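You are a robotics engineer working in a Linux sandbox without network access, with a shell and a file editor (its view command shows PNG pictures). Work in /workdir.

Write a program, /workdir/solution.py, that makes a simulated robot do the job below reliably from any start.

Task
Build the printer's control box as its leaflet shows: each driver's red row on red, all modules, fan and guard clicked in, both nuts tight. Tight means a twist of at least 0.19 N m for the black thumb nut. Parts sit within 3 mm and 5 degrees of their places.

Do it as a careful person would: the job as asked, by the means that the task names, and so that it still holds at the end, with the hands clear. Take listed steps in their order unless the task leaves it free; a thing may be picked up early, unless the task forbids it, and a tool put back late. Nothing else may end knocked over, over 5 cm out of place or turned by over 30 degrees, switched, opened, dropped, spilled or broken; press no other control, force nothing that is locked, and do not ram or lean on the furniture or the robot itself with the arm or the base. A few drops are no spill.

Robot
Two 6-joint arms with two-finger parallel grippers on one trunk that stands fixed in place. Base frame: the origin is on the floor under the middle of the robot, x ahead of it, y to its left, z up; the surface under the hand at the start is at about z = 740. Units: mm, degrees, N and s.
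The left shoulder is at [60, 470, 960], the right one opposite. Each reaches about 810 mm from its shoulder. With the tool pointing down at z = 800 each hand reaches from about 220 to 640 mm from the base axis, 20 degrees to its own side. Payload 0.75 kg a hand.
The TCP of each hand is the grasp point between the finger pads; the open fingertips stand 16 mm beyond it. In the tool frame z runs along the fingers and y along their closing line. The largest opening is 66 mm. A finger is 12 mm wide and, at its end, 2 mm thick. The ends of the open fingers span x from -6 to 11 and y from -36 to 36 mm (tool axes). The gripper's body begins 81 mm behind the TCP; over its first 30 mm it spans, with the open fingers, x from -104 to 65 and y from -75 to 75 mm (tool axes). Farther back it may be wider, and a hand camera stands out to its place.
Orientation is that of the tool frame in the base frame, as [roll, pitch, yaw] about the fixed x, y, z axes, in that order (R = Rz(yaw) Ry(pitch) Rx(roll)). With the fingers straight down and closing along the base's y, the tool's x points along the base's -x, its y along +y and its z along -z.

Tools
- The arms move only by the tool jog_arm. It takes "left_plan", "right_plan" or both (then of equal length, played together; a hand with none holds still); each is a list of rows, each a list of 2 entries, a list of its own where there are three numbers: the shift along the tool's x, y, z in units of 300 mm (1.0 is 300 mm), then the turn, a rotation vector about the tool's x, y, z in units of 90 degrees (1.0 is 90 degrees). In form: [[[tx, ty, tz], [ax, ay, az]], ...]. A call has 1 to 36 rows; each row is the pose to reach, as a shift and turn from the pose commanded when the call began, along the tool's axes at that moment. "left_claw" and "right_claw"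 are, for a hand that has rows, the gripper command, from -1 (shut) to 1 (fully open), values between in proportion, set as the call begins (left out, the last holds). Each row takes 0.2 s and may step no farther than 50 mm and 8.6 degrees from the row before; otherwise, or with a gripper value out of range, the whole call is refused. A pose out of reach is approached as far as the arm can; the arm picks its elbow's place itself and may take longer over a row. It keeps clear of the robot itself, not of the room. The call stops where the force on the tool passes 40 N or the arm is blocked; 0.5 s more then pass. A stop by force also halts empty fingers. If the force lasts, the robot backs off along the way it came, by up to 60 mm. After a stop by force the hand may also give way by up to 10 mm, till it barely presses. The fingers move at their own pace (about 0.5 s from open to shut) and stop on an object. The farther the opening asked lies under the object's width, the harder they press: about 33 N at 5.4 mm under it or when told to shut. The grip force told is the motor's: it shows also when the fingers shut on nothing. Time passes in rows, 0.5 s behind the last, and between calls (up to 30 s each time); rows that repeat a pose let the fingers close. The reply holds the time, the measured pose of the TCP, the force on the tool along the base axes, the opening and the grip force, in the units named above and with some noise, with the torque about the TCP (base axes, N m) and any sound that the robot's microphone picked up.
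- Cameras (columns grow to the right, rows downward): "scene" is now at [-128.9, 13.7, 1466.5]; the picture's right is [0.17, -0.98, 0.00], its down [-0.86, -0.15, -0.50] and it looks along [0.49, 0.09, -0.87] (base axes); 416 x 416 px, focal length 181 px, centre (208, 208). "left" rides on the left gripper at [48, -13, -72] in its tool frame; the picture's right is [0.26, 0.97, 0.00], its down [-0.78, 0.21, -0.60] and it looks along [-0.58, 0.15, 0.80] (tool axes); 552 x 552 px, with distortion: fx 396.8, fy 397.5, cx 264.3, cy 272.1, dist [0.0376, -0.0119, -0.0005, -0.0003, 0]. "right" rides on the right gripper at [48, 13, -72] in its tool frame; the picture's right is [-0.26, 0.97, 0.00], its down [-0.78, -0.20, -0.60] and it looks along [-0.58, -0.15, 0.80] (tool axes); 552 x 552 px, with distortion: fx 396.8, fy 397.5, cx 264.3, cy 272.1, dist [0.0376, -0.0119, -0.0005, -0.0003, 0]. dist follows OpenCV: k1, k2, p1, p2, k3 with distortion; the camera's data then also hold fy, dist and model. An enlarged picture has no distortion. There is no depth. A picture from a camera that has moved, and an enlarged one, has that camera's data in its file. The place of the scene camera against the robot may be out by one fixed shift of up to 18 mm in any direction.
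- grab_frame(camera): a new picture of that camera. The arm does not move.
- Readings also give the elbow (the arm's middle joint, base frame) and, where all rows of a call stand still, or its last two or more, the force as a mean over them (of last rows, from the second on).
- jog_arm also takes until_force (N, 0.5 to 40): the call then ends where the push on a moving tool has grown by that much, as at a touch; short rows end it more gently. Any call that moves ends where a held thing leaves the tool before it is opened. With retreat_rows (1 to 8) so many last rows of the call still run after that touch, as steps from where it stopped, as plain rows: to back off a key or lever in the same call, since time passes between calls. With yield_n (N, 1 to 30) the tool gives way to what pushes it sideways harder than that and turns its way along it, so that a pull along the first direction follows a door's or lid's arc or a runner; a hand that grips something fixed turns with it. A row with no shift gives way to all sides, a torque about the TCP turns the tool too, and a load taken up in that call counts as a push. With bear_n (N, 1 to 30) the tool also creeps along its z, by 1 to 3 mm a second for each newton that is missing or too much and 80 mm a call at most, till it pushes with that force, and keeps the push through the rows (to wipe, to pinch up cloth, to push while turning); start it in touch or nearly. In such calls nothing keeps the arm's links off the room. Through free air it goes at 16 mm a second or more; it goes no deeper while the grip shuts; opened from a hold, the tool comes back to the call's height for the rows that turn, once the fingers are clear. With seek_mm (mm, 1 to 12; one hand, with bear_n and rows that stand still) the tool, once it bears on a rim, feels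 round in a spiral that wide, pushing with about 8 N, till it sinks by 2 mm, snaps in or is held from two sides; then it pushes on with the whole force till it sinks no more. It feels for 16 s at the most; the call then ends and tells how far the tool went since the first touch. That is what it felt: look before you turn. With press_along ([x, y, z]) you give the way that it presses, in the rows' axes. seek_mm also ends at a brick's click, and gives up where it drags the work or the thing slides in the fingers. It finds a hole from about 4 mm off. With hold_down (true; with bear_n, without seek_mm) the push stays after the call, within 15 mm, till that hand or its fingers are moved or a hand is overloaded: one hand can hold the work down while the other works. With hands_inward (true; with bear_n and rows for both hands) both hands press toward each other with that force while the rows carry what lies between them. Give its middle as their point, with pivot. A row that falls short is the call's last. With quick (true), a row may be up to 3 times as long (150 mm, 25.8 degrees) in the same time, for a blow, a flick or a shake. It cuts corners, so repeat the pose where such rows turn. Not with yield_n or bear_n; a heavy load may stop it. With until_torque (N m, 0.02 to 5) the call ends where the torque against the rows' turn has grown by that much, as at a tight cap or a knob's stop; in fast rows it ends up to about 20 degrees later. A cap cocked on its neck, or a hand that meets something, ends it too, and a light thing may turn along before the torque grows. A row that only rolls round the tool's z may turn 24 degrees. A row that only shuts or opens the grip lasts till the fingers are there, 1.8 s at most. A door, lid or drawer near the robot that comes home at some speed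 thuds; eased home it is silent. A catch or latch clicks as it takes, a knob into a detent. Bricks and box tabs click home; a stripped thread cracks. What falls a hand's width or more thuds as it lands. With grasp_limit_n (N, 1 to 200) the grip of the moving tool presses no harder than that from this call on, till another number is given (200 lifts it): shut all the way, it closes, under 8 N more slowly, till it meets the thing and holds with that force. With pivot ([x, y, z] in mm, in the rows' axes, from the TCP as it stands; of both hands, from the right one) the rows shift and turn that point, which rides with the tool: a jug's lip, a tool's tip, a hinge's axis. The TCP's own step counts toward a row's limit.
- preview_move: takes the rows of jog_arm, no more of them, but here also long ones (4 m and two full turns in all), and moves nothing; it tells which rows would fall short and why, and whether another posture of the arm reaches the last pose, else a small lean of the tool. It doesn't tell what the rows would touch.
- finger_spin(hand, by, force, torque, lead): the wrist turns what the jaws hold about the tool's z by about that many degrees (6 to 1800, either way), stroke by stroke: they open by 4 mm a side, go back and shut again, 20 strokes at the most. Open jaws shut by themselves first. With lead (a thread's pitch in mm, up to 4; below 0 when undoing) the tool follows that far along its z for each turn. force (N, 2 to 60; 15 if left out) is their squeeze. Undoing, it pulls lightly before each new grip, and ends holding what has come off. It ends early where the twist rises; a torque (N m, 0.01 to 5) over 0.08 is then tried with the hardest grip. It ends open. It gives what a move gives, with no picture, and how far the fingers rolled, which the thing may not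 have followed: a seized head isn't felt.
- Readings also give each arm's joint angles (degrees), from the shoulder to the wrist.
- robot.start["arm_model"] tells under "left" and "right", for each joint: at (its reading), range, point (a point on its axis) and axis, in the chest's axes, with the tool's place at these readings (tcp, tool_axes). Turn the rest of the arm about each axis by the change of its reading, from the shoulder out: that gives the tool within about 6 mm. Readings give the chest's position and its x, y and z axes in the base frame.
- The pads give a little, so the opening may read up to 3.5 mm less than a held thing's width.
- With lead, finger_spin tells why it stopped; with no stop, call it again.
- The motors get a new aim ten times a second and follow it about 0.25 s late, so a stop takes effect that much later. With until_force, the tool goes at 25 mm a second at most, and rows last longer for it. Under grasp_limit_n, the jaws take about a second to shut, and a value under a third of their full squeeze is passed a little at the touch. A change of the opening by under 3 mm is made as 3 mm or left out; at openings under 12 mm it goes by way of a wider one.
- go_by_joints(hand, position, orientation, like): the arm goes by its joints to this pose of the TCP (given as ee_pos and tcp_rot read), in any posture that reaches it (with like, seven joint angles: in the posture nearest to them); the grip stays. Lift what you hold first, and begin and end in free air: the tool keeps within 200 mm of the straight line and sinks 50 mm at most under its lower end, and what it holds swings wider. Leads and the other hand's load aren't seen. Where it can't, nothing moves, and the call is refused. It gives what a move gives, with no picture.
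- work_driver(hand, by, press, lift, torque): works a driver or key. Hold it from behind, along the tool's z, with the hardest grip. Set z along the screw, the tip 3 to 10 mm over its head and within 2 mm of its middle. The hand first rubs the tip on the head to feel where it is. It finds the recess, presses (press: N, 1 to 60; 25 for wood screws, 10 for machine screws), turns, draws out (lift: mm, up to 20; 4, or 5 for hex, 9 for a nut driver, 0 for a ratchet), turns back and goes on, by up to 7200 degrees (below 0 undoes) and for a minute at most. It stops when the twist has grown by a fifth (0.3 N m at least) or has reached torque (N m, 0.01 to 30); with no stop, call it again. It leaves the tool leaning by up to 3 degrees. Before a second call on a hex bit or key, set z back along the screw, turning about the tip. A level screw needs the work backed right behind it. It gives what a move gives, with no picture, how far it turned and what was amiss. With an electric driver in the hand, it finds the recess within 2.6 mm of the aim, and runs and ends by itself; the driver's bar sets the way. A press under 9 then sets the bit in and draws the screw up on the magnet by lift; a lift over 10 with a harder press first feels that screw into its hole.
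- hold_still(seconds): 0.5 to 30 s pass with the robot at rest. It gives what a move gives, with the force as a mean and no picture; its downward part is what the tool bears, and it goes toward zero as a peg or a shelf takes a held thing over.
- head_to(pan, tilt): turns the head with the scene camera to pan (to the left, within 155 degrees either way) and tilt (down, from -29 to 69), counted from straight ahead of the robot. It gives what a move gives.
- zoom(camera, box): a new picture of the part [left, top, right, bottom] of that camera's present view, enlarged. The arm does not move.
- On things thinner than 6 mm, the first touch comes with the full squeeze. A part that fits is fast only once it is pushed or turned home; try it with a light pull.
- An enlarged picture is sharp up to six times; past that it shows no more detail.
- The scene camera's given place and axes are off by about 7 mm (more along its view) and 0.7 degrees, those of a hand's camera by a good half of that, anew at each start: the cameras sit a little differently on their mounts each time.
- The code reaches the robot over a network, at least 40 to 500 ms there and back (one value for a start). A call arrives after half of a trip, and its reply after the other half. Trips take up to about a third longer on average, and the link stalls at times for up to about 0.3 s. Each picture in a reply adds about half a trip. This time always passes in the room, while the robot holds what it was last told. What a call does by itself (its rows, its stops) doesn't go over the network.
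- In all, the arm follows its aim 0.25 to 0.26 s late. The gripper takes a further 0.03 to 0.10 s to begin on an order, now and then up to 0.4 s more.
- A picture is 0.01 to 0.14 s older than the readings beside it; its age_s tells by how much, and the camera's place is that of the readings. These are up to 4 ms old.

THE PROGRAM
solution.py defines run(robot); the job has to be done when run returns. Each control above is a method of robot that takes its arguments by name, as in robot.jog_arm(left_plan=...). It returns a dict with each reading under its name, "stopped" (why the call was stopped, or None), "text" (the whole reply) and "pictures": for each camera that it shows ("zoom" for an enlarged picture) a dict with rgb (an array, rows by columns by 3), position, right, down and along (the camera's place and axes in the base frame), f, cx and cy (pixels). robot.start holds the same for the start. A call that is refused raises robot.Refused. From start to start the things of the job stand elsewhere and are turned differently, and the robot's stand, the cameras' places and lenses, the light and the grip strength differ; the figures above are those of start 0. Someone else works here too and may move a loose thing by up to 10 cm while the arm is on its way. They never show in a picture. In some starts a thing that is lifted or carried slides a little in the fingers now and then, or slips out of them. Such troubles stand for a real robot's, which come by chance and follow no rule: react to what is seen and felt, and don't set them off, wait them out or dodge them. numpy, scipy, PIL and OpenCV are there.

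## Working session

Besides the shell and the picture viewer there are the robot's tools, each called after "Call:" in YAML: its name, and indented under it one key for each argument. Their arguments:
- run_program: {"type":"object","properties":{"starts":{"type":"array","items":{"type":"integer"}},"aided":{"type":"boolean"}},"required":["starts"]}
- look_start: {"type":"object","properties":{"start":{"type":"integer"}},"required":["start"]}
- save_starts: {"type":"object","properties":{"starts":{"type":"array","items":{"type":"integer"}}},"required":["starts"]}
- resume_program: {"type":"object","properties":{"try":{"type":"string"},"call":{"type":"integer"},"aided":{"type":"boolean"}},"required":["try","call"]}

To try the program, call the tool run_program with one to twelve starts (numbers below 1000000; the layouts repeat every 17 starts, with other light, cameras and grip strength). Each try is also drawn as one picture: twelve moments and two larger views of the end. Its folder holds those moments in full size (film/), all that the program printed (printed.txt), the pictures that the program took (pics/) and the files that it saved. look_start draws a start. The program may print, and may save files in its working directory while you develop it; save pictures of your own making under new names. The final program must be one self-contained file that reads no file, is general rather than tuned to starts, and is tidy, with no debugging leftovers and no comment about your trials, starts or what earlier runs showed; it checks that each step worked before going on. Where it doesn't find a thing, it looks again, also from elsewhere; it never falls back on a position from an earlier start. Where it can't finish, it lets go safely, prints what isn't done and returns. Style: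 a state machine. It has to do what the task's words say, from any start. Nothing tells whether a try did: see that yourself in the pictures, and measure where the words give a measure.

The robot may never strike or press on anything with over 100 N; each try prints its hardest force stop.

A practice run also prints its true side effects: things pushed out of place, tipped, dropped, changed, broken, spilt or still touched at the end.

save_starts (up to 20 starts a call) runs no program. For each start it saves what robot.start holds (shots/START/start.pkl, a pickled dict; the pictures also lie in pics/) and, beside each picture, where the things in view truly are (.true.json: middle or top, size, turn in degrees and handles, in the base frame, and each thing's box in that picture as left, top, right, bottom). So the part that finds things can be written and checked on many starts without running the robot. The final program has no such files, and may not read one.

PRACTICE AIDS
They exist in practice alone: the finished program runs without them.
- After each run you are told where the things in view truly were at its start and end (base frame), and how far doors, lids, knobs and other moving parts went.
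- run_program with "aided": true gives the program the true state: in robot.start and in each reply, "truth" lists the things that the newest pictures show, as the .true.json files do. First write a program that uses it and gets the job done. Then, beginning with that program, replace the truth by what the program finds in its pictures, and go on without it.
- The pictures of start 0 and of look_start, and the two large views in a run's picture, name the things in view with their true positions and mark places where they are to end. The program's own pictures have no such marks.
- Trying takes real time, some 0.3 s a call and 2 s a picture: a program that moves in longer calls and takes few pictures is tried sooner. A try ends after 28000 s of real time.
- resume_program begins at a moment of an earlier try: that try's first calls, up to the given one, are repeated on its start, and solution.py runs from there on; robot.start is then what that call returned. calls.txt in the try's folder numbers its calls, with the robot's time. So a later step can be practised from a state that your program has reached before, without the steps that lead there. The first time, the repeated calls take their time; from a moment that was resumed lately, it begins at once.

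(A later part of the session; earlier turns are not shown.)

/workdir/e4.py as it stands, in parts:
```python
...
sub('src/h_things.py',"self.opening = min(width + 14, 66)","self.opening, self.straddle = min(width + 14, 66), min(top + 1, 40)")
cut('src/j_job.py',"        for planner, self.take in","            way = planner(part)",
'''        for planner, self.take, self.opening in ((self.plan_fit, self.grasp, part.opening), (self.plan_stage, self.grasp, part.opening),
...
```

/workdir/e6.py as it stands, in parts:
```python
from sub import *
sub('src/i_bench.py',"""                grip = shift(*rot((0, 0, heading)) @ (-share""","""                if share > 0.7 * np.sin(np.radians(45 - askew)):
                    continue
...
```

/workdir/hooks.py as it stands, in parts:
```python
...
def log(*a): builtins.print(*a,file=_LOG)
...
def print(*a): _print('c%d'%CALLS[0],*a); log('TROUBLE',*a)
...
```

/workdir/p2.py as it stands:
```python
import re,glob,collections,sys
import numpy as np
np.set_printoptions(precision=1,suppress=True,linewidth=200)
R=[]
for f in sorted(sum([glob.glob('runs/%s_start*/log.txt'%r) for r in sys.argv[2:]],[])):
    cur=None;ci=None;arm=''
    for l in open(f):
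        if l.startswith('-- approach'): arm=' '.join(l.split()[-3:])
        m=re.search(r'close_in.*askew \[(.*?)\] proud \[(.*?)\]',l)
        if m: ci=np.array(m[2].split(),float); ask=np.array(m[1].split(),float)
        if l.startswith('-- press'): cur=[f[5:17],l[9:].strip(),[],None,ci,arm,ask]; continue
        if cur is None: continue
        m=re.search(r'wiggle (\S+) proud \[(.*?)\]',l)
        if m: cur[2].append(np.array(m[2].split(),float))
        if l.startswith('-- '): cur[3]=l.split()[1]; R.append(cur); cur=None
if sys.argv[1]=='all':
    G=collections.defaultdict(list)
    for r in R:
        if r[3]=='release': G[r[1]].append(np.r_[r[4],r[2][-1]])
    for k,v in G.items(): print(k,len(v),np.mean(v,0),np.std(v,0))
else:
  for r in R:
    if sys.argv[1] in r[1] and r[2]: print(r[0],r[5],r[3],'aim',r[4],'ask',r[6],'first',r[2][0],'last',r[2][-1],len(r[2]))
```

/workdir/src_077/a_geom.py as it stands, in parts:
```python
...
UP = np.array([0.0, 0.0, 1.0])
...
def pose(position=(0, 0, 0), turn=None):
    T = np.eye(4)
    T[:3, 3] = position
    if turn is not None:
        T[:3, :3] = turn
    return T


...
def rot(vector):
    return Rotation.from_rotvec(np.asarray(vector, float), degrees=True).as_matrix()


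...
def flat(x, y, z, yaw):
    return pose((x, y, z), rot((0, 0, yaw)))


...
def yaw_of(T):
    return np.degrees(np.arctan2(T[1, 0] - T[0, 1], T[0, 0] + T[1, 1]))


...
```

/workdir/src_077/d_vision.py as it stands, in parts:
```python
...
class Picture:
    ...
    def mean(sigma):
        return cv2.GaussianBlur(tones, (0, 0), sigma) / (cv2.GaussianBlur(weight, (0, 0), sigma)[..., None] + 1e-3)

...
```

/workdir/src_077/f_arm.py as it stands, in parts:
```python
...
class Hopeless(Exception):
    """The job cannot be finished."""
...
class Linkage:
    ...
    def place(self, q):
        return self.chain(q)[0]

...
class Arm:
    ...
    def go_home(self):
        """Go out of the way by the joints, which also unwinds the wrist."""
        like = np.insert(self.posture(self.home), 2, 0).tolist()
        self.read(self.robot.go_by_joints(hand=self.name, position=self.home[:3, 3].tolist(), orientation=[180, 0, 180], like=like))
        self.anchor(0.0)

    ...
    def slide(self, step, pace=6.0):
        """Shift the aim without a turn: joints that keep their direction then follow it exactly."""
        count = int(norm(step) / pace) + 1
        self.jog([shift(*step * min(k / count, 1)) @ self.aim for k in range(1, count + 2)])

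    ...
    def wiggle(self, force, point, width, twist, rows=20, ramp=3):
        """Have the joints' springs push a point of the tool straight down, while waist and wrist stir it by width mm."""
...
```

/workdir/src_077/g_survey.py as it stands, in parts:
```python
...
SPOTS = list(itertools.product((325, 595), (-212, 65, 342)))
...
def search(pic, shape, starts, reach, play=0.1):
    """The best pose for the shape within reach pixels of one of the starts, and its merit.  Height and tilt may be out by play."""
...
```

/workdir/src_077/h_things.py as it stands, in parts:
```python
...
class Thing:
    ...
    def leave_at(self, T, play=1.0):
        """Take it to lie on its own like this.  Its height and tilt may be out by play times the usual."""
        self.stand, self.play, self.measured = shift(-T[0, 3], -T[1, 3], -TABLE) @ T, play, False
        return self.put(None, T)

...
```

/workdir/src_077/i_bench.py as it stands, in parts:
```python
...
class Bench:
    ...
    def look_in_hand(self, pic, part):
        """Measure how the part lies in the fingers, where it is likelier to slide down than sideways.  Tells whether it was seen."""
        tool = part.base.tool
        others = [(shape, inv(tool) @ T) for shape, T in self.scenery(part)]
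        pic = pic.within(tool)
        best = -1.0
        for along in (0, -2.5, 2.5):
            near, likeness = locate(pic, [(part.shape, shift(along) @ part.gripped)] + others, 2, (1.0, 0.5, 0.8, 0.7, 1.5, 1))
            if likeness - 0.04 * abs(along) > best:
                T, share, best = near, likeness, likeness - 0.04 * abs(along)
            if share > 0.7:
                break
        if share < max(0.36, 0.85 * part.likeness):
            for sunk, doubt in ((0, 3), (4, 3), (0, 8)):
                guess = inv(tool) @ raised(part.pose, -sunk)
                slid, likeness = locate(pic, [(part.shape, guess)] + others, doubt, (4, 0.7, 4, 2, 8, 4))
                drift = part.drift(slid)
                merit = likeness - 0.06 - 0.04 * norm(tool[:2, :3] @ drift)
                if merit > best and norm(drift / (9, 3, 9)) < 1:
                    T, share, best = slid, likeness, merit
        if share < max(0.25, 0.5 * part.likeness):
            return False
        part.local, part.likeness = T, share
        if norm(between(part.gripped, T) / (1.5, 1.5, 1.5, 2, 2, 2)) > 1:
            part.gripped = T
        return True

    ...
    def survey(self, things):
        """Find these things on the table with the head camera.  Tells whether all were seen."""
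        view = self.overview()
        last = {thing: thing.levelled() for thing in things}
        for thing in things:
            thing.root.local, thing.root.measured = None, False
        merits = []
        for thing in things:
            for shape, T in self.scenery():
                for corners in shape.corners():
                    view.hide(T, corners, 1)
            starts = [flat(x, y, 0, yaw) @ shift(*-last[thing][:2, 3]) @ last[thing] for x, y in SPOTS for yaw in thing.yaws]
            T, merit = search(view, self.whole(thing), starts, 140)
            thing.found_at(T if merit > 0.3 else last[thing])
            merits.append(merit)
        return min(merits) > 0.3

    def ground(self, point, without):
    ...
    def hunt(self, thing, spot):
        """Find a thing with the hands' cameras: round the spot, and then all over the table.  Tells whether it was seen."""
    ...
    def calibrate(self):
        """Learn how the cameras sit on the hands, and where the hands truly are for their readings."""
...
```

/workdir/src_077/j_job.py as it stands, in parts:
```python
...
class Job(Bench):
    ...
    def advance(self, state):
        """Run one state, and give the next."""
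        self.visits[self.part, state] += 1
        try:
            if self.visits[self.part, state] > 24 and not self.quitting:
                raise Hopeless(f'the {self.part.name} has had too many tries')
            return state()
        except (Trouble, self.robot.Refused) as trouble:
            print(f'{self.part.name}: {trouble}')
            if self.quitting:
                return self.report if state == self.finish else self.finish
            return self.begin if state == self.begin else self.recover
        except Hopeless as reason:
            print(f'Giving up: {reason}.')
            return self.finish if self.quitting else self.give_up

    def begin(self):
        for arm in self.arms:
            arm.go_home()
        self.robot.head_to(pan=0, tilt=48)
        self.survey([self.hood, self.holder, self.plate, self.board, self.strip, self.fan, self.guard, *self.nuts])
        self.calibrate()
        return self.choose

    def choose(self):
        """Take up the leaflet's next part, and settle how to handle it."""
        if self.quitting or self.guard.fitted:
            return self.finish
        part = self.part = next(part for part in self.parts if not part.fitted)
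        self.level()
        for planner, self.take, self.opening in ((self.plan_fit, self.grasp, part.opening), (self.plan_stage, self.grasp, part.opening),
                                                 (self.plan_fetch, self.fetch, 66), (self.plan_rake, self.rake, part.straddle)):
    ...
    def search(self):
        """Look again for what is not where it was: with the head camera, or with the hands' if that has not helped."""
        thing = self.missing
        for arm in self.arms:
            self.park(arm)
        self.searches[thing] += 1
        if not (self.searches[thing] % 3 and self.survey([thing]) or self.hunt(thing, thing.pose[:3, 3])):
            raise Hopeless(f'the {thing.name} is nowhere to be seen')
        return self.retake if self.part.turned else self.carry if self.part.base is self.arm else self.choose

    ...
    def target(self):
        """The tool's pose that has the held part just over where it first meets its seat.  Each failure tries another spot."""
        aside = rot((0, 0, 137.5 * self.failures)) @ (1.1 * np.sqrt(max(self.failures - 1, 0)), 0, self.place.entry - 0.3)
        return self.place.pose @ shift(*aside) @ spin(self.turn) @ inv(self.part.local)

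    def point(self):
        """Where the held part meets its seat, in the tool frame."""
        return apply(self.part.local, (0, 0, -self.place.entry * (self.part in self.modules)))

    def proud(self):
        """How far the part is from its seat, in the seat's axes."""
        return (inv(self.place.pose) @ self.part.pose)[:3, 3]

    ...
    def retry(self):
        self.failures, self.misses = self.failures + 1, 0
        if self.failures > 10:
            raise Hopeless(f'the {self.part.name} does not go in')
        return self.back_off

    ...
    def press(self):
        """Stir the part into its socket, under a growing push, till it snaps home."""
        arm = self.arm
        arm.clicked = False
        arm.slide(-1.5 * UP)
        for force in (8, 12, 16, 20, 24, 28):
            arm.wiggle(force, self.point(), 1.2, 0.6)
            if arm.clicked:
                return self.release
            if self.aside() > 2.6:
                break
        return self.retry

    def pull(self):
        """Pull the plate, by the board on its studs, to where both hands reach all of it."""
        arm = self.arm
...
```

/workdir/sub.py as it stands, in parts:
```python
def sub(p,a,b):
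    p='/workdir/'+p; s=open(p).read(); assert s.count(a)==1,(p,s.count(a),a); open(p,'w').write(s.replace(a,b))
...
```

```bash
cd /workdir && python p2.py "driver 1" 076 077 | grep -v start135; awk '/^-- approach driver 1/{p=1} /^-- approach driver 2/{p=0} p' runs/077_start148/log.txt | grep -v '^== ' | cut -c1-150 | grep -E 'look|close_in|wiggle|^--' | head -50
```

```text
076_start129 r tilt 27 release aim [ 0.6 -0.6  7. ] ask [-0.  -0.2  0.3] first [ 1.  -0.4  2.1] last [ 0.9 -0.4  1.1] 3
076_start130 r tilt 24 retry aim [1.7 0.1 4.7] ask [ 0.3 -0.1 -0.2] first [ 5.7 -1.3 -1.6] last [ 5.7 -1.3 -1.6] 1
076_start130 r tilt 24 release aim [0.7 0.  5.9] ask [0.  0.5 0.5] first [ 1.  -0.5  2.1] last [ 0.9 -0.5  0.9] 3
076_start131 r tilt 30 release aim [ 0.7 -0.3  6.2] ask [ 0.4 -0.3 -0.4] first [ 0.2 -0.4  2.2] last [ 0.5 -0.1  0.9] 3
076_start132 r tilt 24 release aim [-0.3  0.1  6.5] ask [ 0.2 -0.2 -0.3] first [1.1 0.1 1.9] last [ 1.1 -0.1  0.8] 3
076_start133 r tilt 30 release aim [-0.3 -0.8  7.2] ask [ 0.  -0.3 -0.3] first [ 0.7 -0.4  2.1] last [ 0.5 -0.   0.8] 3
076_start134 r tilt 30 release aim [1.  0.2 6.5] ask [0.3 0.  0.3] first [ 0.7 -0.7  2.4] last [ 0.1 -0.2  1. ] 3
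076_start136 r tilt 30 release aim [0.8 0.8 7.6] ask [ 0.  -0.1 -0.2] first [ 0.6 -0.2  1.7] last [ 0.3 -0.   0.7] 3
076_start137 r tilt 24 release aim [-0.5  0.7  8.2] ask [ 0.4 -0.5  0.2] first [-0.1 -0.2  2.1] last [-1.   0.5  1.1] 3
076_start138 r tilt 24 release aim [-0.4  0.2  7.1] ask [ 0.5 -0.2 -0.6] first [0.8 0.  1.9] last [0.6 0.2 0.6] 3
076_start139 r tilt 27 release aim [-0.4  0.4  7.7] ask [-0.  -0.4  0.1] first [ 1.1 -0.2  1.9] last [0.8 0.4 1. ] 4
076_start140 r tilt 27 release aim [-0.1  0.6  7.2] ask [ 0.1 -0.5 -0.1] first [1.  0.1 2. ] last [1.  0.4 0.9] 3
077_start141 r tilt 30 release aim [-0.5  0.8  8.9] ask [ 0.8 -0.2 -0.1] first [0.8 0.  2. ] last [1.2 0.2 1.2] 3
077_start142 r tilt 30 release aim [-0.6  0.1  7.5] ask [ 0.3  0.1 -0. ] first [ 1.4 -0.5  2.1] last [ 0.9 -0.   1.1] 3
077_start143 r tilt 27 release aim [0.1 0.8 8.5] ask [0.3 0.  0.4] first [ 1.5 -0.5  2. ] last [ 1.2 -0.   1.1] 3
077_start144 r tilt 30 release aim [ 0.7 -0.7  6.1] ask [ 0.6 -0.7 -0.3] first [ 1.7 -0.5  2.2] last [1.6 0.3 0.9] 4
077_start145 r tilt 30 retry aim [1.6 0.3 4.2] ask [ 0.1 -0.4 -0.2] first [2.7 0.2 1.1] last [2.7 0.2 1.1] 1
077_start145 r tilt 30 release aim [-0.5  0.2  5.7] ask [ 0.1  0.2 -0. ] first [ 1.2 -0.9  2. ] last [ 1.5 -0.7  1.1] 3
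077_start146 r tilt 24 release aim [0.2 0.3 6.8] ask [ 0.   0.1 -0.3] first [ 0.9 -0.8  1.9] last [ 0.8 -0.7  0.9] 4
077_start147 r tilt 24 release aim [-0.5  0.7  8.6] ask [ 0.7 -0.4 -0.1] first [ 1.5 -1.1  2. ] last [ 1.2 -1.1  0.8] 2
077_start148 r tilt 27 retry aim [ 0.9 -0.1  5.7] ask [-0.1 -0.4  0.1] first [ 4.1 -1.2 -1.6] last [ 4.1 -1.2 -1.6] 1
077_start148 r tilt 27 retry aim [0.  0.9 8.7] ask [ 0.8  0.2 -0.6] first [ 2.7 -0.8  2.4] last [ 2.7 -0.8  2.4] 1
077_start148 r tilt 27 retry aim [ 0.8 -0.5  5.5] ask [0.2 0.1 0.3] first [ 1.1 -1.2  1. ] last [ 1.4 -0.7  0.5] 6
077_start148 r tilt 27 release aim [1.2 1.8 7.1] ask [ 2.2  0.2 -0.3] first [2.5 0.1 2.2] last [1.7 1.  1.1] 3
077_start149 r tilt 24 release aim [0.2 0.5 6.5] ask [-0.  -0.1 -0.3] first [ 0.4 -0.3  1.9] last [ 0.1 -0.   0.8] 3
077_start150 r tilt 30 release aim [0.5 0.9 7.4] ask [-0.1 -0.2  0. ] first [0.9 0.2 1.7] last [0.7 0.2 0.7] 3
077_start151 r tilt 30 release aim [ 0.4 -0.4  6.2] ask [ 0.5 -0.5 -0.1] first [ 1.4 -0.8  1.7] last [ 2.  -0.7  0.8] 4
077_start152 r tilt 21 release aim [-0.4  0.8  6.2] ask [-0.2  0.   0.6] first [-0.4  0.7  2.1] last [-0.8  1.4  0.9] 3
-- approach driver 1 r tilt 27  
   v42 c112 look doubt 20 share 0.82 moved [-0.28 -0.14  0.13 -0.18  0.04 -0.  ] 0.2s
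   v43 c114 look doubt 3 share 0.78 moved [ 0.25  0.17  0.37 -0.2  -0.13 -0.09] 0.2s
-- grasp driver 1  
-- lift driver 1  
   v44 c120 look_in_hand doubt 2 share 0.84 moved [ 0.57  0.01 -0.49 -0.12 -0.2   0.2 ] 0.1s
   v45 c120 look doubt 3 share 0.86 moved [-1.7  -1.01  0.06 -0.45  0.05  0.18] 0.1s
-- carry driver 1  
   v46 c122 look_in_hand doubt 2 share 0.80 moved [ 0.51 -0.02 -0.3  -0.08 -0.17  0.21] 0.2s
   v47 c122 look doubt 10 share 0.69 moved [-0.95 -0.83  0.24  0.16  0.03 -0.27] 0.2s
-- offer driver 1  
   v48 c124 look_in_hand doubt 2 share 0.81 moved [ 0.51 -0.04 -0.27 -0.09 -0.11  0.16] 0.1s
   v49 c124 look doubt 2 share 0.66 moved [-0.12 -0.06  0.6   0.13  0.05  0.03] 0.2s
 c128 r close_in miss [0.02 0.92 0.84] askew [-0.11 -0.41  0.11] proud [ 0.91 -0.06  5.67] F[-12. -22.   3.] gap 13.9/30
-- press driver 1  
 c130 r wiggle 8 proud [ 4.14 -1.17 -1.64] F[ -6. -10.   6.] gap 13.9/30
-- retry driver 1  
-- back_off driver 1  
-- offer driver 1  
   v50 c134 look_in_hand doubt 2 share 0.81 moved [ 0.45 -0.01 -0.33 -0.09 -0.41  0.18] 0.2s
   v51 c134 look doubt 2 share 0.66 moved [0.64 1.44 0.61 0.03 0.04 0.57] 0.2s
 c138 r close_in miss [-0.89 -0.05 -2.24] askew [ 0.78  0.23 -0.58] proud [0.04 0.92 8.74] F[-4. -8.  3.] gap 13.9/30
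-- press driver 1  
 c140 r wiggle 8 proud [ 2.68 -0.75  2.35] F[0. 0. 6.] gap 13.9/30
-- retry driver 1  
-- back_off driver 1  
-- offer driver 1  
   v52 c144 look_in_hand doubt 2 share 0.81 moved [ 0.44 -0.03 -0.32 -0.06 -0.4   0.14] 0.2s
   v53 c144 look doubt 2 share 0.67 moved [-0.72 -1.81  0.42  0.11  0.08 -0.48] 0.2s
 c148 r close_in miss [-0.56  0.65  1.01] askew [0.19 0.14 0.33] proud [ 0.77 -0.51  5.49] F[-12. -23.   2.] gap 13.9/30
-- press driver 1  
 c150 r wiggle 8 proud [ 1.06 -1.21  1.04] F[2. 4. 9.] gap 13.9/29
 c151 r wiggle 12 proud [ 1.   -1.04  0.9 ] F[ -6. -13.  14.] gap 13.9/30
 c152 r wiggle 16 proud [ 1.13 -0.93  0.87] F[ 3.  4. 17.] gap 13.9/30
 c153 r wiggle 20 proud [ 1.21 -0.83  0.73] F[ 6.  7. 22.] gap 13.9/30
 c154 r wiggle 24 proud [ 1.27 -0.83  0.6 ] F[-10. -16.  20.] gap 13.9/30
 c155 r wiggle 28 proud [ 1.44 -0.65  0.48] F[ 9. 14. 26.] gap 13.9/30
-- retry driver 1  
-- back_off driver 1  
-- offer driver 1  
   v54 c159 look_in_hand doubt 2 share 0.82 moved [-0.09  0.01 -0.6  -0.12 -2.48  0.23] 0.1s
   v55 c159 look doubt 2 share 0.65 moved [0.53 1.82 0.59 0.07 0.1  0.47] 0.1s
 c163 r close_in miss [-0.53  0.03 -0.56] askew [ 2.21  0.25 -0.32] proud [1.24 1.79 7.06] F[-13. -20.   3.] gap 13.9/30
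-- press driver 1  
 c165 r wiggle 8 proud [2.53 0.09 2.16] F[ -7. -10.   8.] gap 13.9/30
 c166 r wiggle 12 proud [2.33 0.4  1.93] F[ 5.  7. 12.] gap 13.9/30
 c167 r wiggle 16 proud [1.73 1.   1.13] F[-3. -4. 12.] gap 13.9/30
-- release driver 1  
   v56 c171 look doubt 6 share 0.62 moved [ 0.27 -0.92  0.93 -0.25 -0.25 -0.43] 0.2s
-- choose driver 1  @422s
```

```bash
cd /workdir && for s in 144 145 152; do echo "=== $s"; awk '/^-- grasp main board/{p=1} /^-- pull/{p=0} p' runs/077_start$s/log.txt | grep -v '^== ' | cut -c1-130 | grep -E 'look|close_in|wiggle|^-- (retry|put_back|lower|release|grasp)' | sed -E 's/(\.[0-9])[0-9]/\1/g; s/ +/ /g; s/ gap.*//' | head -34; done
```

```text
=== 144
-- grasp main board 
 v25 c82 look_in_hand doubt 2 share 0.6 moved [-0.4 0.0 -0.1 0.0 0.0 0.5 ] 0.2s
 v26 c82 look_in_hand doubt 2 share 0.6 moved [ 2.0 0.0 -0.1 0.0 0. 0.5] 0.2s
 v27 c82 look_in_hand doubt 2 share 0.6 moved [-2.9 0.0 -0.1 0.0 0.0 0.4] 0.2s
 v28 c85 look_in_hand doubt 2 share 0.6 moved [-0.3 0.0 -0.1 0.0 0.0 0.5] 0.2s
 v29 c85 look_in_hand doubt 2 share 0.6 moved [ 2.1 0.0 -0.1 0.0 0.0 0.5] 0.2s
 v30 c85 look_in_hand doubt 2 share 0.6 moved [-2.8 0.0 -0.1 0.0 0.0 0.5] 0.2s
 c89 l close_in miss [-0.2 -1.0 1.2] askew [ 0.1 -0.1 0.3] proud [-1.0 0.2 50.4] F[ 6. -6. 4.]
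 c90 l wiggle 3.5 proud [-1.7 -0.9 44.9] F[-13. 15. 0.]
 v31 c91 look_in_hand doubt 2 share 0.6 moved [-0.7 0.0 -0.2 -0.0 -2.7 0.3] 0.2s
 v32 c91 look_in_hand doubt 2 share 0.6 moved [ 1.7 0.0 -0.1 -0.0 -2.7 0.3] 0.2s
 v33 c91 look_in_hand doubt 2 share 0.6 moved [-3.1 0.0 -0.2 -0.0 -2.7 0.3] 0.2s
-- retry main board 
 v34 c95 look_in_hand doubt 2 share 0.5 moved [ 0.5 -0.0 0.4 0.5 2.3 -0.5 ] 0.2s
 v35 c95 look_in_hand doubt 2 share 0.5 moved [ 3.0 -0.0 0.4 0.5 2.3 -0.4] 0.2s
 v36 c95 look_in_hand doubt 2 share 0.5 moved [-1.9 -0.0 0.4 0.5 2.3 -0.5] 0.2s
 c99 l close_in miss [-0.9 -0.0 -1.6] askew [2.1 0.2 0.6] proud [ 0.0 0.9 53.3] F[ 4. -3. 4.]
 c100 l wiggle 3.5 proud [-1.6 -0.9 43.6] F[ 8. -9. 1.]
 v37 c101 look_in_hand doubt 2 share 0.5 moved [-0.9 0.0 -0.4 -0.6 -6.3 0.2] 0.2s
 v38 c101 look_in_hand doubt 2 share 0.5 moved [ 1.5 0.0 -0.4 -0.6 -6.3 0.2] 0.2s
 v39 c101 look_in_hand doubt 2 share 0.5 moved [-3.4 0.0 -0.4 -0.6 -6.3 0.2] 0.2s
-- retry main board 
-- put_back main board 
 v40 c106 look_in_hand doubt 2 share 0.5 moved [0.0 0. 0.0 0.0 0.0 0.0] 0.2s
 v41 c106 look_in_hand doubt 2 share 0.6 moved [2.5 0.0 0.1 0.0 0.0 0.0] 0.2s
 v42 c106 look_in_hand doubt 2 share 0.5 moved [-2.4 0. 0.0 0.0 0.0 -0. ] 0.2s
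 c110 l close_in miss [ 0.1 0.0 -0.6] askew [ 0.1 -0.1 -0.1] proud [ 0.0 -0.0 0.3] F[-8. 6. 6.]
-- lower main board 
-- release main board 
 v43 c116 look doubt 10 share 0.6 moved [ 0.0 -0.0 0.2 -0.1 -0.1 -0.0] 0.3s
 v44 c118 look doubt 20 share 0.7 moved [-1.0 0.9 -0.0 0.0 0.0 -0.0] 0.3s
 v45 c120 look doubt 3 share 0.6 moved [-0.1 0.2 0.0 0.0 0.0 0.1 ] 0.2s
-- grasp main board 
 v46 c126 look_in_hand doubt 2 share 0.6 moved [ 0.1 0.1 -0.3 -0.1 0.0 -0.0] 0.2s
=== 145
-- grasp main board 
 v25 c82 look_in_hand doubt 2 share 0.6 moved [ 0.0 0.0 -0.4 -0.1 -0.0 -0.0] 0.2s
 v26 c82 look_in_hand doubt 2 share 0.6 moved [ 2.4 0.0 -0.4 -0.1 -0.0 -0.0] 0.2s
 v27 c82 look_in_hand doubt 2 share 0.6 moved [-2.4 0.0 -0.5 -0.0 -0.0 -0.0] 0.3s
 v28 c85 look_in_hand doubt 2 share 0.6 moved [ 0.0 0.0 -0.4 -0.0 -0. -0.0] 0.2s
 v29 c85 look_in_hand doubt 2 share 0.6 moved [ 2.5 0.0 -0.3 -0.0 -0.0 -0.0] 0.2s
 v30 c85 look_in_hand doubt 2 share 0.6 moved [-2.4 0.0 -0.4 -0.0 0.0 -0.0] 0.3s
 c89 l close_in miss [-0.3 -0.3 0.3] askew [ 0.0 -0.0 -0.3] proud [-0.3 0.3 51.3] F[0. 1. 4.]
 c90 l wiggle 3.5 proud [-0.4 0.3 47.8] F[-2. 1. 2.]
 v31 c91 look_in_hand doubt 2 share 0.6 moved [ 0.7 0.0 -0.6 -0.2 3.5 -0.2] 0.2s
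 v32 c91 look_in_hand doubt 2 share 0.6 moved [ 3.2 0.0 -0.6 -0.2 3.5 -0.2] 0.2s
 v33 c91 look_in_hand doubt 2 share 0.6 moved [-1.7 0.0 -0.6 -0.1 3.5 -0.2] 0.2s
-- retry main board 
 v34 c95 look_in_hand doubt 2 share 0.6 moved [ 0.0 -0.0 -0.0 0.0 0.0 -0.0] 0.2s
 v35 c95 look_in_hand doubt 2 share 0.6 moved [ 2.5 -0.0 -0.0 0.0 0.0 0. ] 0.2s
 v36 c95 look_in_hand doubt 2 share 0.6 moved [-2.4 -0.0 -0.0 0.0 0.0 -0.0] 0.2s
 c99 l close_in miss [-1.2 -0.1 -1.9] askew [-0.0 -0.5 0.0] proud [-0.0 1.2 53.6] F[-1. 3. 8.]
 c100 l wiggle 3.5 proud [-0.7 1.7 53.3] F[ 3. -2. 8.]
 c101 l wiggle 3.5 proud [-1.4 2.1 52.5 ] F[ 5. -6. 8.]
-- retry main board 
 v37 c105 look_in_hand doubt 2 share 0.6 moved [ 0.4 0.1 -1.0 -1.0 0.1 -0.5] 0.2s
 v38 c105 look_in_hand doubt 2 share 0.6 moved [ 2.9 0.1 -1.0 -1.0 0.1 -0.5] 0.2s
 v39 c105 look_in_hand doubt 2 share 0.6 moved [-2. 0.1 -1.0 -1.0 0.1 -0.5] 0.2s
 c109 l close_in miss [-0.5 -0.4 0.0] askew [-0.1 -1.0 0.4] proud [-0.3 -0.5 51.6] F[ 4. -2. 4.]
 c110 l wiggle 3.5 proud [-0.5 -0.9 47.9] F[-6. 7. 0.]
 v40 c111 look_in_hand doubt 2 share 0.6 moved [ 0.0 0.0 -0.3 -0.2 0.1 -0.0] 0.2s
 v41 c111 look_in_hand doubt 2 share 0.6 moved [ 2.5 0.0 -0.3 -0.2 0.1 -0.0] 0.2s
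 v42 c111 look_in_hand doubt 2 share 0.6 moved [-2.4 0.0 -0.3 -0.2 0.2 -0.0] 0.2s
-- lower main board 
 v43 c116 look_in_hand doubt 2 share 0.6 moved [ 0.0 -0.0 -0.2 -0.0 0.2 -0.0] 0.2s
 v44 c116 look_in_hand doubt 2 share 0.6 moved [ 2.5 -0. -0.1 -0.0 0.1 -0.0] 0.2s
 v45 c116 look_in_hand doubt 2 share 0.6 moved [-2.3 -0.0 -0.2 -0.0 0.2 -0.0] 0.2s
=== 152
-- grasp main board 
 v25 c82 look_in_hand doubt 2 share 0.5 moved [ 0.1 0.0 -0.5 -0.1 0.0 -0.4] 0.2s
 v26 c82 look_in_hand doubt 2 share 0.5 moved [ 2.6 0.0 -0.5 -0.1 0.0 -0.4 ] 0.2s
 v27 c82 look_in_hand doubt 2 share 0.5 moved [-2.3 0.0 -0.5 -0.0 0.0 -0.4] 0.2s
 v28 c85 look_in_hand doubt 2 share 0.5 moved [ 0.1 0.0 -0.4 0.0 0.0 -0.4] 0.2s
 v29 c85 look_in_hand doubt 2 share 0.5 moved [ 2.6 0.0 -0.4 0.0 -0.0 -0.4 ] 0.2s
 v30 c85 look_in_hand doubt 2 share 0.5 moved [-2.3 0.0 -0.4 0.0 0.0 -0.4] 0.3s
 c89 l close_in miss [-0.5 -0.7 1.0] askew [-0.2 -0.1 -0.2] proud [-0.7 0.5 50.6] F[ 8. -7. 5.]
 c90 l wiggle 3.5 proud [-0.3 -1.0 46.6] F[-1. 3. 1.]
 v31 c91 look_in_hand doubt 2 share 0.5 moved [ 0.6 0.0 -0.2 0.2 3.5 -0.8] 0.2s
 v32 c91 look_in_hand doubt 2 share 0.5 moved [ 3.1 0.0 -0.2 0.2 3.5 -0.8 ] 0.4s
 v33 c91 look_in_hand doubt 2 share 0.5 moved [-1.8 0.0 -0.3 0.2 3.5 -0.8] 0.4s
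-- retry main board 
 v34 c95 look_in_hand doubt 2 share 0.5 moved [ 0.5 -0.0 0.3 0.5 1.8 -0.5] 0.2s
 v35 c95 look_in_hand doubt 2 share 0.5 moved [ 3.0 -0.0 0.3 0.5 1.8 -0.5] 0.2s
 v36 c95 look_in_hand doubt 2 share 0.5 moved [-1.9 -0.0 0.3 0.5 1.9 -0.5] 0.2s
 c99 l close_in miss [-0.6 0.2 -0.2] askew [1.7 0.1 0.3] proud [ 0.2 0.6 51.9] F[ 2. -2. 5.]
 c100 l wiggle 3.5 proud [-2.7 -0.0 46.8] F[-11. 11. -1.]
 v37 c101 look_in_hand doubt 2 share 0.5 moved [-1.0 0.0 -0.1 -0.3 -6.3 0.2] 0.2s
 v38 c101 look_in_hand doubt 2 share 0.5 moved [ 1.4 0.0 -0.1 -0.3 -6.3 0.2] 0.2s
 v39 c101 look_in_hand doubt 2 share 0.5 moved [-3.5 0.0 -0.1 -0.3 -6.3 0.2] 0.2s
-- retry main board 
 v40 c105 look_in_hand doubt 2 share 0.5 moved [-0.1 0.0 0.1 0.0 -0.2 0.1] 0.2s
 v41 c105 look_in_hand doubt 2 share 0.5 moved [ 2.3 0.0 0.1 0.0 -0.3 0.1] 0.2s
 v42 c105 look_in_hand doubt 2 share 0.5 moved [-2.6 0.0 0.0 0.0 -0.2 0.1] 0.2s
 c109 l close_in miss [-1.3 0.5 -2.0] askew [-0.4 -0.2 0.3] proud [ 0.6 0.2 53.7] F[ 4. -3. 6.]
 v43 c113 look_in_hand doubt 2 share 0.5 moved [-0.1 -0. 0.1 0.0 -0.1 0.1] 0.3s
 v44 c113 look_in_hand doubt 2 share 0.5 moved [ 2.3 0.0 0.1 0.0 -0.1 0.1] 0.2s
 v45 c113 look_in_hand doubt 2 share 0.5 moved [-2.6 -0. 0.0 0.0 -0.1 0.1] 0.2s
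 c117 l close_in miss [-0.1 -0.5 1. ] askew [ 0.2 -0.1 -0.1] proud [-0.4 -1.0 50.7 ] F[ 1. -0. 3.]
 c118 l wiggle 3.5 proud [-1.1 -1.3 44.9] F[-1. 2. 0.]
 v46 c119 look_in_hand doubt 2 share 0.5 moved [-0.1 0.0 0.1 0.0 -0.2 -0.0] 0.2s
 v47 c119 look_in_hand doubt 2 share 0.5 moved [ 2.3 0.0 0.1 0.0 -0.2 -0.0] 0.2s
 v48 c119 look_in_hand doubt 2 share 0.5 moved [-2.5 0.0 0.1 0.0 -0.1 -0.1 ] 0.2s
```

```bash
cd /workdir && cat > p3.py <<'EOF'
import re,glob,sys
import numpy as np
for f in sorted(sum([glob.glob('runs/%s_start*/log.txt'%r) for r in sys.argv[1:]],[])):
    st='';free=[];last=[];out=[]
    for l in open(f):
        if l.startswith('-- '):
            st=l.split()[1]
            if st=='release' and 'nut' in l and last: out.append('free %.2f..%.2f end %s'%(min(free),np.sort(free)[-2],' '.join('%.2f'%x for x in last[-4:]))); free=[];last=[]
        m=re.search(r' roll (\S+) .*twist (\S+)',l)
        if m and st=='spin_down': (free if float(m[1])>3 else last).append(float(m[2]))
    print(f[14:17],' | '.join(out))
EOF
python p3.py 077; grep -A14 '^-- spin_down right nut' runs/077_start142/log.txt | tail -32 | grep -E 'roll|rest|claw|<' | cut -c1-150
```

```text
141 free -0.30..0.11 end 0.06 0.28 0.33 0.38 | free -0.29..0.08 end 0.28 0.25 0.26 0.46
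142 free -0.31..0.12 end 0.06 0.34 0.44 | free -0.28..0.07 end 0.20 0.33 0.24 0.36
143 free -0.28..0.11 end 0.17 0.29 0.43 | free -0.36..0.07 end 0.33 0.06 0.34 0.44
144 free -0.18..0.07 end 0.21 0.25 0.28 0.40 | free -0.27..0.09 end 0.27 0.22 0.19 0.39
145 free -0.18..0.08 end 0.30 0.29 0.32 0.37 | free -0.16..0.09 end 0.25 0.32 0.24 0.46
146 free -0.30..0.05 end 0.15 0.37 | free -0.13..0.03 end 0.30 0.32 0.34 0.37
147 free -0.28..0.09 end 0.08 0.28 0.34 0.38 | free -0.15..0.09 end 0.19 0.28 0.41
148 free -0.29..0.09 end 0.21 0.37 | free -0.14..0.07 end 0.29 0.27 0.22 0.41
149 free -0.24..0.11 end 0.17 0.33 0.37 | free -0.31..0.06 end 0.10 0.30 0.38
150 free -0.23..0.09 end 0.16 0.35 0.43 | free -0.24..0.08 end 0.32 0.29 0.23 0.43
151 free -0.28..0.15 end 0.29 0.25 0.16 0.37 | free -0.24..0.04 end 0.28 0.34 0.32 0.37
152 free -0.21..0.11 end 0.34 0.32 0.31 0.37 | free -0.24..0.06 end 0.25 0.23 0.10 0.46
 c800 l roll 297.5670157153181 proud [ 1.06 -0.36  0.64] q -149.6 twist 0.07 F[-3.  6.  3.] gap 24.6/33
 c801 l rest  proud [ 1.09 -0.37  0.65] F[  6. -14.   4.] gap 24.6/33
 c802 l claw 52 proud [ 1.33 -0.   -0.24] F[  5. -10.  -1.] gap 51.7/0
 c803 l roll -299.653368021844 q 149.8 twist -0.08 F[-4.  9. -3.] gap 51.7/0
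   <811 jog_arm> stopped in row 24 (left hand): the torque grew by the amount asked; the commanded pose is now the measured one
 c811 l roll 297.73002514860286 proud [ 1.33  0.14 -0.41] q -82.8 twist -0.28 F[ 1. -5.  1.] gap 24.6/33
 c812 l roll 2 proud [ 1.34  0.14 -0.41] q -82.9 twist 0.21 F[ 2. -6.  1.] gap 24.6/33
 c813 l roll 2 proud [ 1.33  0.1  -0.4 ] q -84.8 twist 0.20 F[ 1. -6.  1.] gap 24.6/33
 c814 l roll 2 proud [ 1.4   0.14 -0.39] q -86.4 twist 0.33 F[  6. -13.   6.] gap 24.6/34
 c815 l roll 2 proud [ 1.34  0.11 -0.31] q -88.5 twist 0.24 F[-8. 15. -4.] gap 24.6/33
 c816 l roll 2 proud [ 1.28  0.12 -0.41] q -90.1 twist 0.36 F[ 3. -6.  2.] gap 24.6/33
 c817 l rest  proud [ 1.38  0.13 -0.41] F[ -2.   4. -12.] gap 24.6/33
 c818 l claw 39.4 proud [2.16 0.72 0.9 ] F[ 3. -4. -6.] gap 39.8/0
```

```bash
cd /workdir && python - <<'EOF'
from sub import *
sub('src/i_bench.py','''        for along in (0, -2.5, 2.5):
''','''        for along in (0,) if part in self.wide else (0, -2.5, 2.5):
''')
sub('src/i_bench.py','''        """Find these things on the table with the head camera.  Tells whether all were seen."""''','''        """Find these things on the table with the head camera.  Gives those that were seen."""''')
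sub('src/i_bench.py','''        merits = []
''','''        seen = []
''')
sub('src/i_bench.py','''            merits.append(merit)
        return min(merits) > 0.3
''','''            seen += [thing] * (merit > 0.3)
        return seen
''')
sub('src/j_job.py','''    def begin(self):
        for arm in self.arms:
            arm.go_home()
        self.robot.head_to(pan=0, tilt=48)
        self.survey([self.hood, self.holder, self.plate, self.board, self.strip, self.fan, self.guard, *self.nuts])
        self.calibrate()
''','''    def begin(self):
        """Find the kit, with the hands' cameras where the head camera fails, and get to know the arms."""
        for arm in self.arms:
            arm.go_home()
        self.robot.head_to(pan=0, tilt=48)
        kit = [self.hood, self.holder, self.plate, self.board, self.strip, self.fan, self.guard, *self.nuts]
        seen = self.survey(kit)
        for thing in kit:
            if thing not in seen:
                height = thing.pose[2, 3]
                if not self.hunt(thing, np.mean(SPOTS, axis=0)):
                    raise Hopeless(f'the {thing.name} is nowhere to be seen')
                thing.leave_at(flat(*thing.pose[:2, 3], height, yaw_of(thing.pose)))
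        self.calibrate()
''')
sub('src/j_job.py','''        if not (self.searches[thing] % 3 and self.survey([thing]) or self.hunt(thing, thing.pose[:3, 3])):''','''        seen = self.survey([thing]) if self.searches[thing] % 3 else []
        if not (seen or self.hunt(thing, thing.pose[:3, 3])):''')
sub('src/j_job.py','''        """The tool's pose that has the held part just over where it first meets its seat.  Each failure tries another spot."""
        aside = rot((0, 0, 137.5 * self.failures)) @ (1.1 * np.sqrt(max(self.failures - 1, 0)), 0, self.place.entry - 0.3)
''','''        """The tool's pose that has the held part just over where it first meets its seat.

        After failures the aim goes outward on a spiral, and comes back to the middle every third time.
        """
        radius = 0.8 * np.sqrt(self.failures) * (self.failures % 3 != 1)
        aside = rot((0, 0, 137.5 * self.failures)) @ (radius, 0, self.place.entry - 0.3)
''')
sub('src/j_job.py','''        if self.failures > 10:''','''        if self.failures > 15:''')
sub('src/j_job.py','''self.visits[self.part, state] > 24''','''self.visits[self.part, state] > 48''')
sub('src/j_job.py','''        """Stir the part into its socket, under a growing push, till it snaps home."""
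        arm = self.arm
        arm.clicked = False
        arm.slide(-1.5 * UP)
        for force in (8, 12, 16, 20, 24, 28):
            arm.wiggle(force, self.point(), 1.2, 0.6)
            if arm.clicked:
                return self.release
            if self.aside() > 2.6:
                break
''','''        """Stir the part into its socket, under a growing push, till it snaps home.

        The fan and its guard would tip in the fingers if they were pushed hard on the rim, so they start lighter.
        """
        arm, tippy = self.arm, self.part not in self.modules
        arm.clicked = False
        arm.slide(-1.5 * UP)
        for force in (4, 6) * tippy + (8, 12, 16, 20, 24, 28):
            arm.wiggle(force, self.point(), 1.2, 0.6)
            if arm.clicked:
                return self.release
            if self.aside() > 2.6 or tippy and force > 6 and self.proud()[2] > self.place.entry - 2:
                break
''')
sub('src/j_job.py','''        except (Trouble, self.robot.Refused) as trouble:''','''        except (Trouble, self.robot.Refused, np.linalg.LinAlgError, cv2.error) as trouble:''')
EOF
cat x9.py; grep "== state" runs/077_start152/log.txt | tail -12; grep "== state" runs/077_start143/log.txt | tail -9
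```

```text
def run(robot):
    job=load_state('/workdir/runs/%s/state_%d.pkl'%RESUME,Counting(robot))
    UPGRADE(job)
    if 'PATCH' in globals(): PATCH(job)
    drive(job,getattr(job,job._next),globals().get('UNTIL'))
== state choose at call 889
== state approach at call 889
== state offer at call 901
== state choose at call 915
== state approach at call 915
== state choose at call 917
== state approach at call 917
== state offer at call 929
== state offer at call 944
== state recover at call 946
== state offer at call 952
== state choose at call 969
== state choose at call 919
== state approach at call 919
== state offer at call 931
== state offer at call 939
== state offer at call 947
== state offer at call 960
== state offer at call 964
== state offer at call 968
== state choose at call 982
```

```bash
cd /workdir && ./B - "
_survey=Bench.survey
def survey(s,things):
    if len(things)<5: return _survey(s,things)
    k=int(abs(sum(s.robot.start['left_joint angles'])+sum(s.robot.start['right_ee_pos']))*10+0.5)%9
    lost=things[k]; old=lost.root.local.copy()
    seen=_survey(s,things); log('HIDING',lost.name,lost.pose[:3,3],yaw_of(lost.pose)); builtins.print('hiding',lost.name)
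    lost.root.local=old
    return [t for t in seen if t is not lost]
Bench.survey=survey
" && rm -rf src_078 && cp -r src src_078
```

```text
(no output)
```

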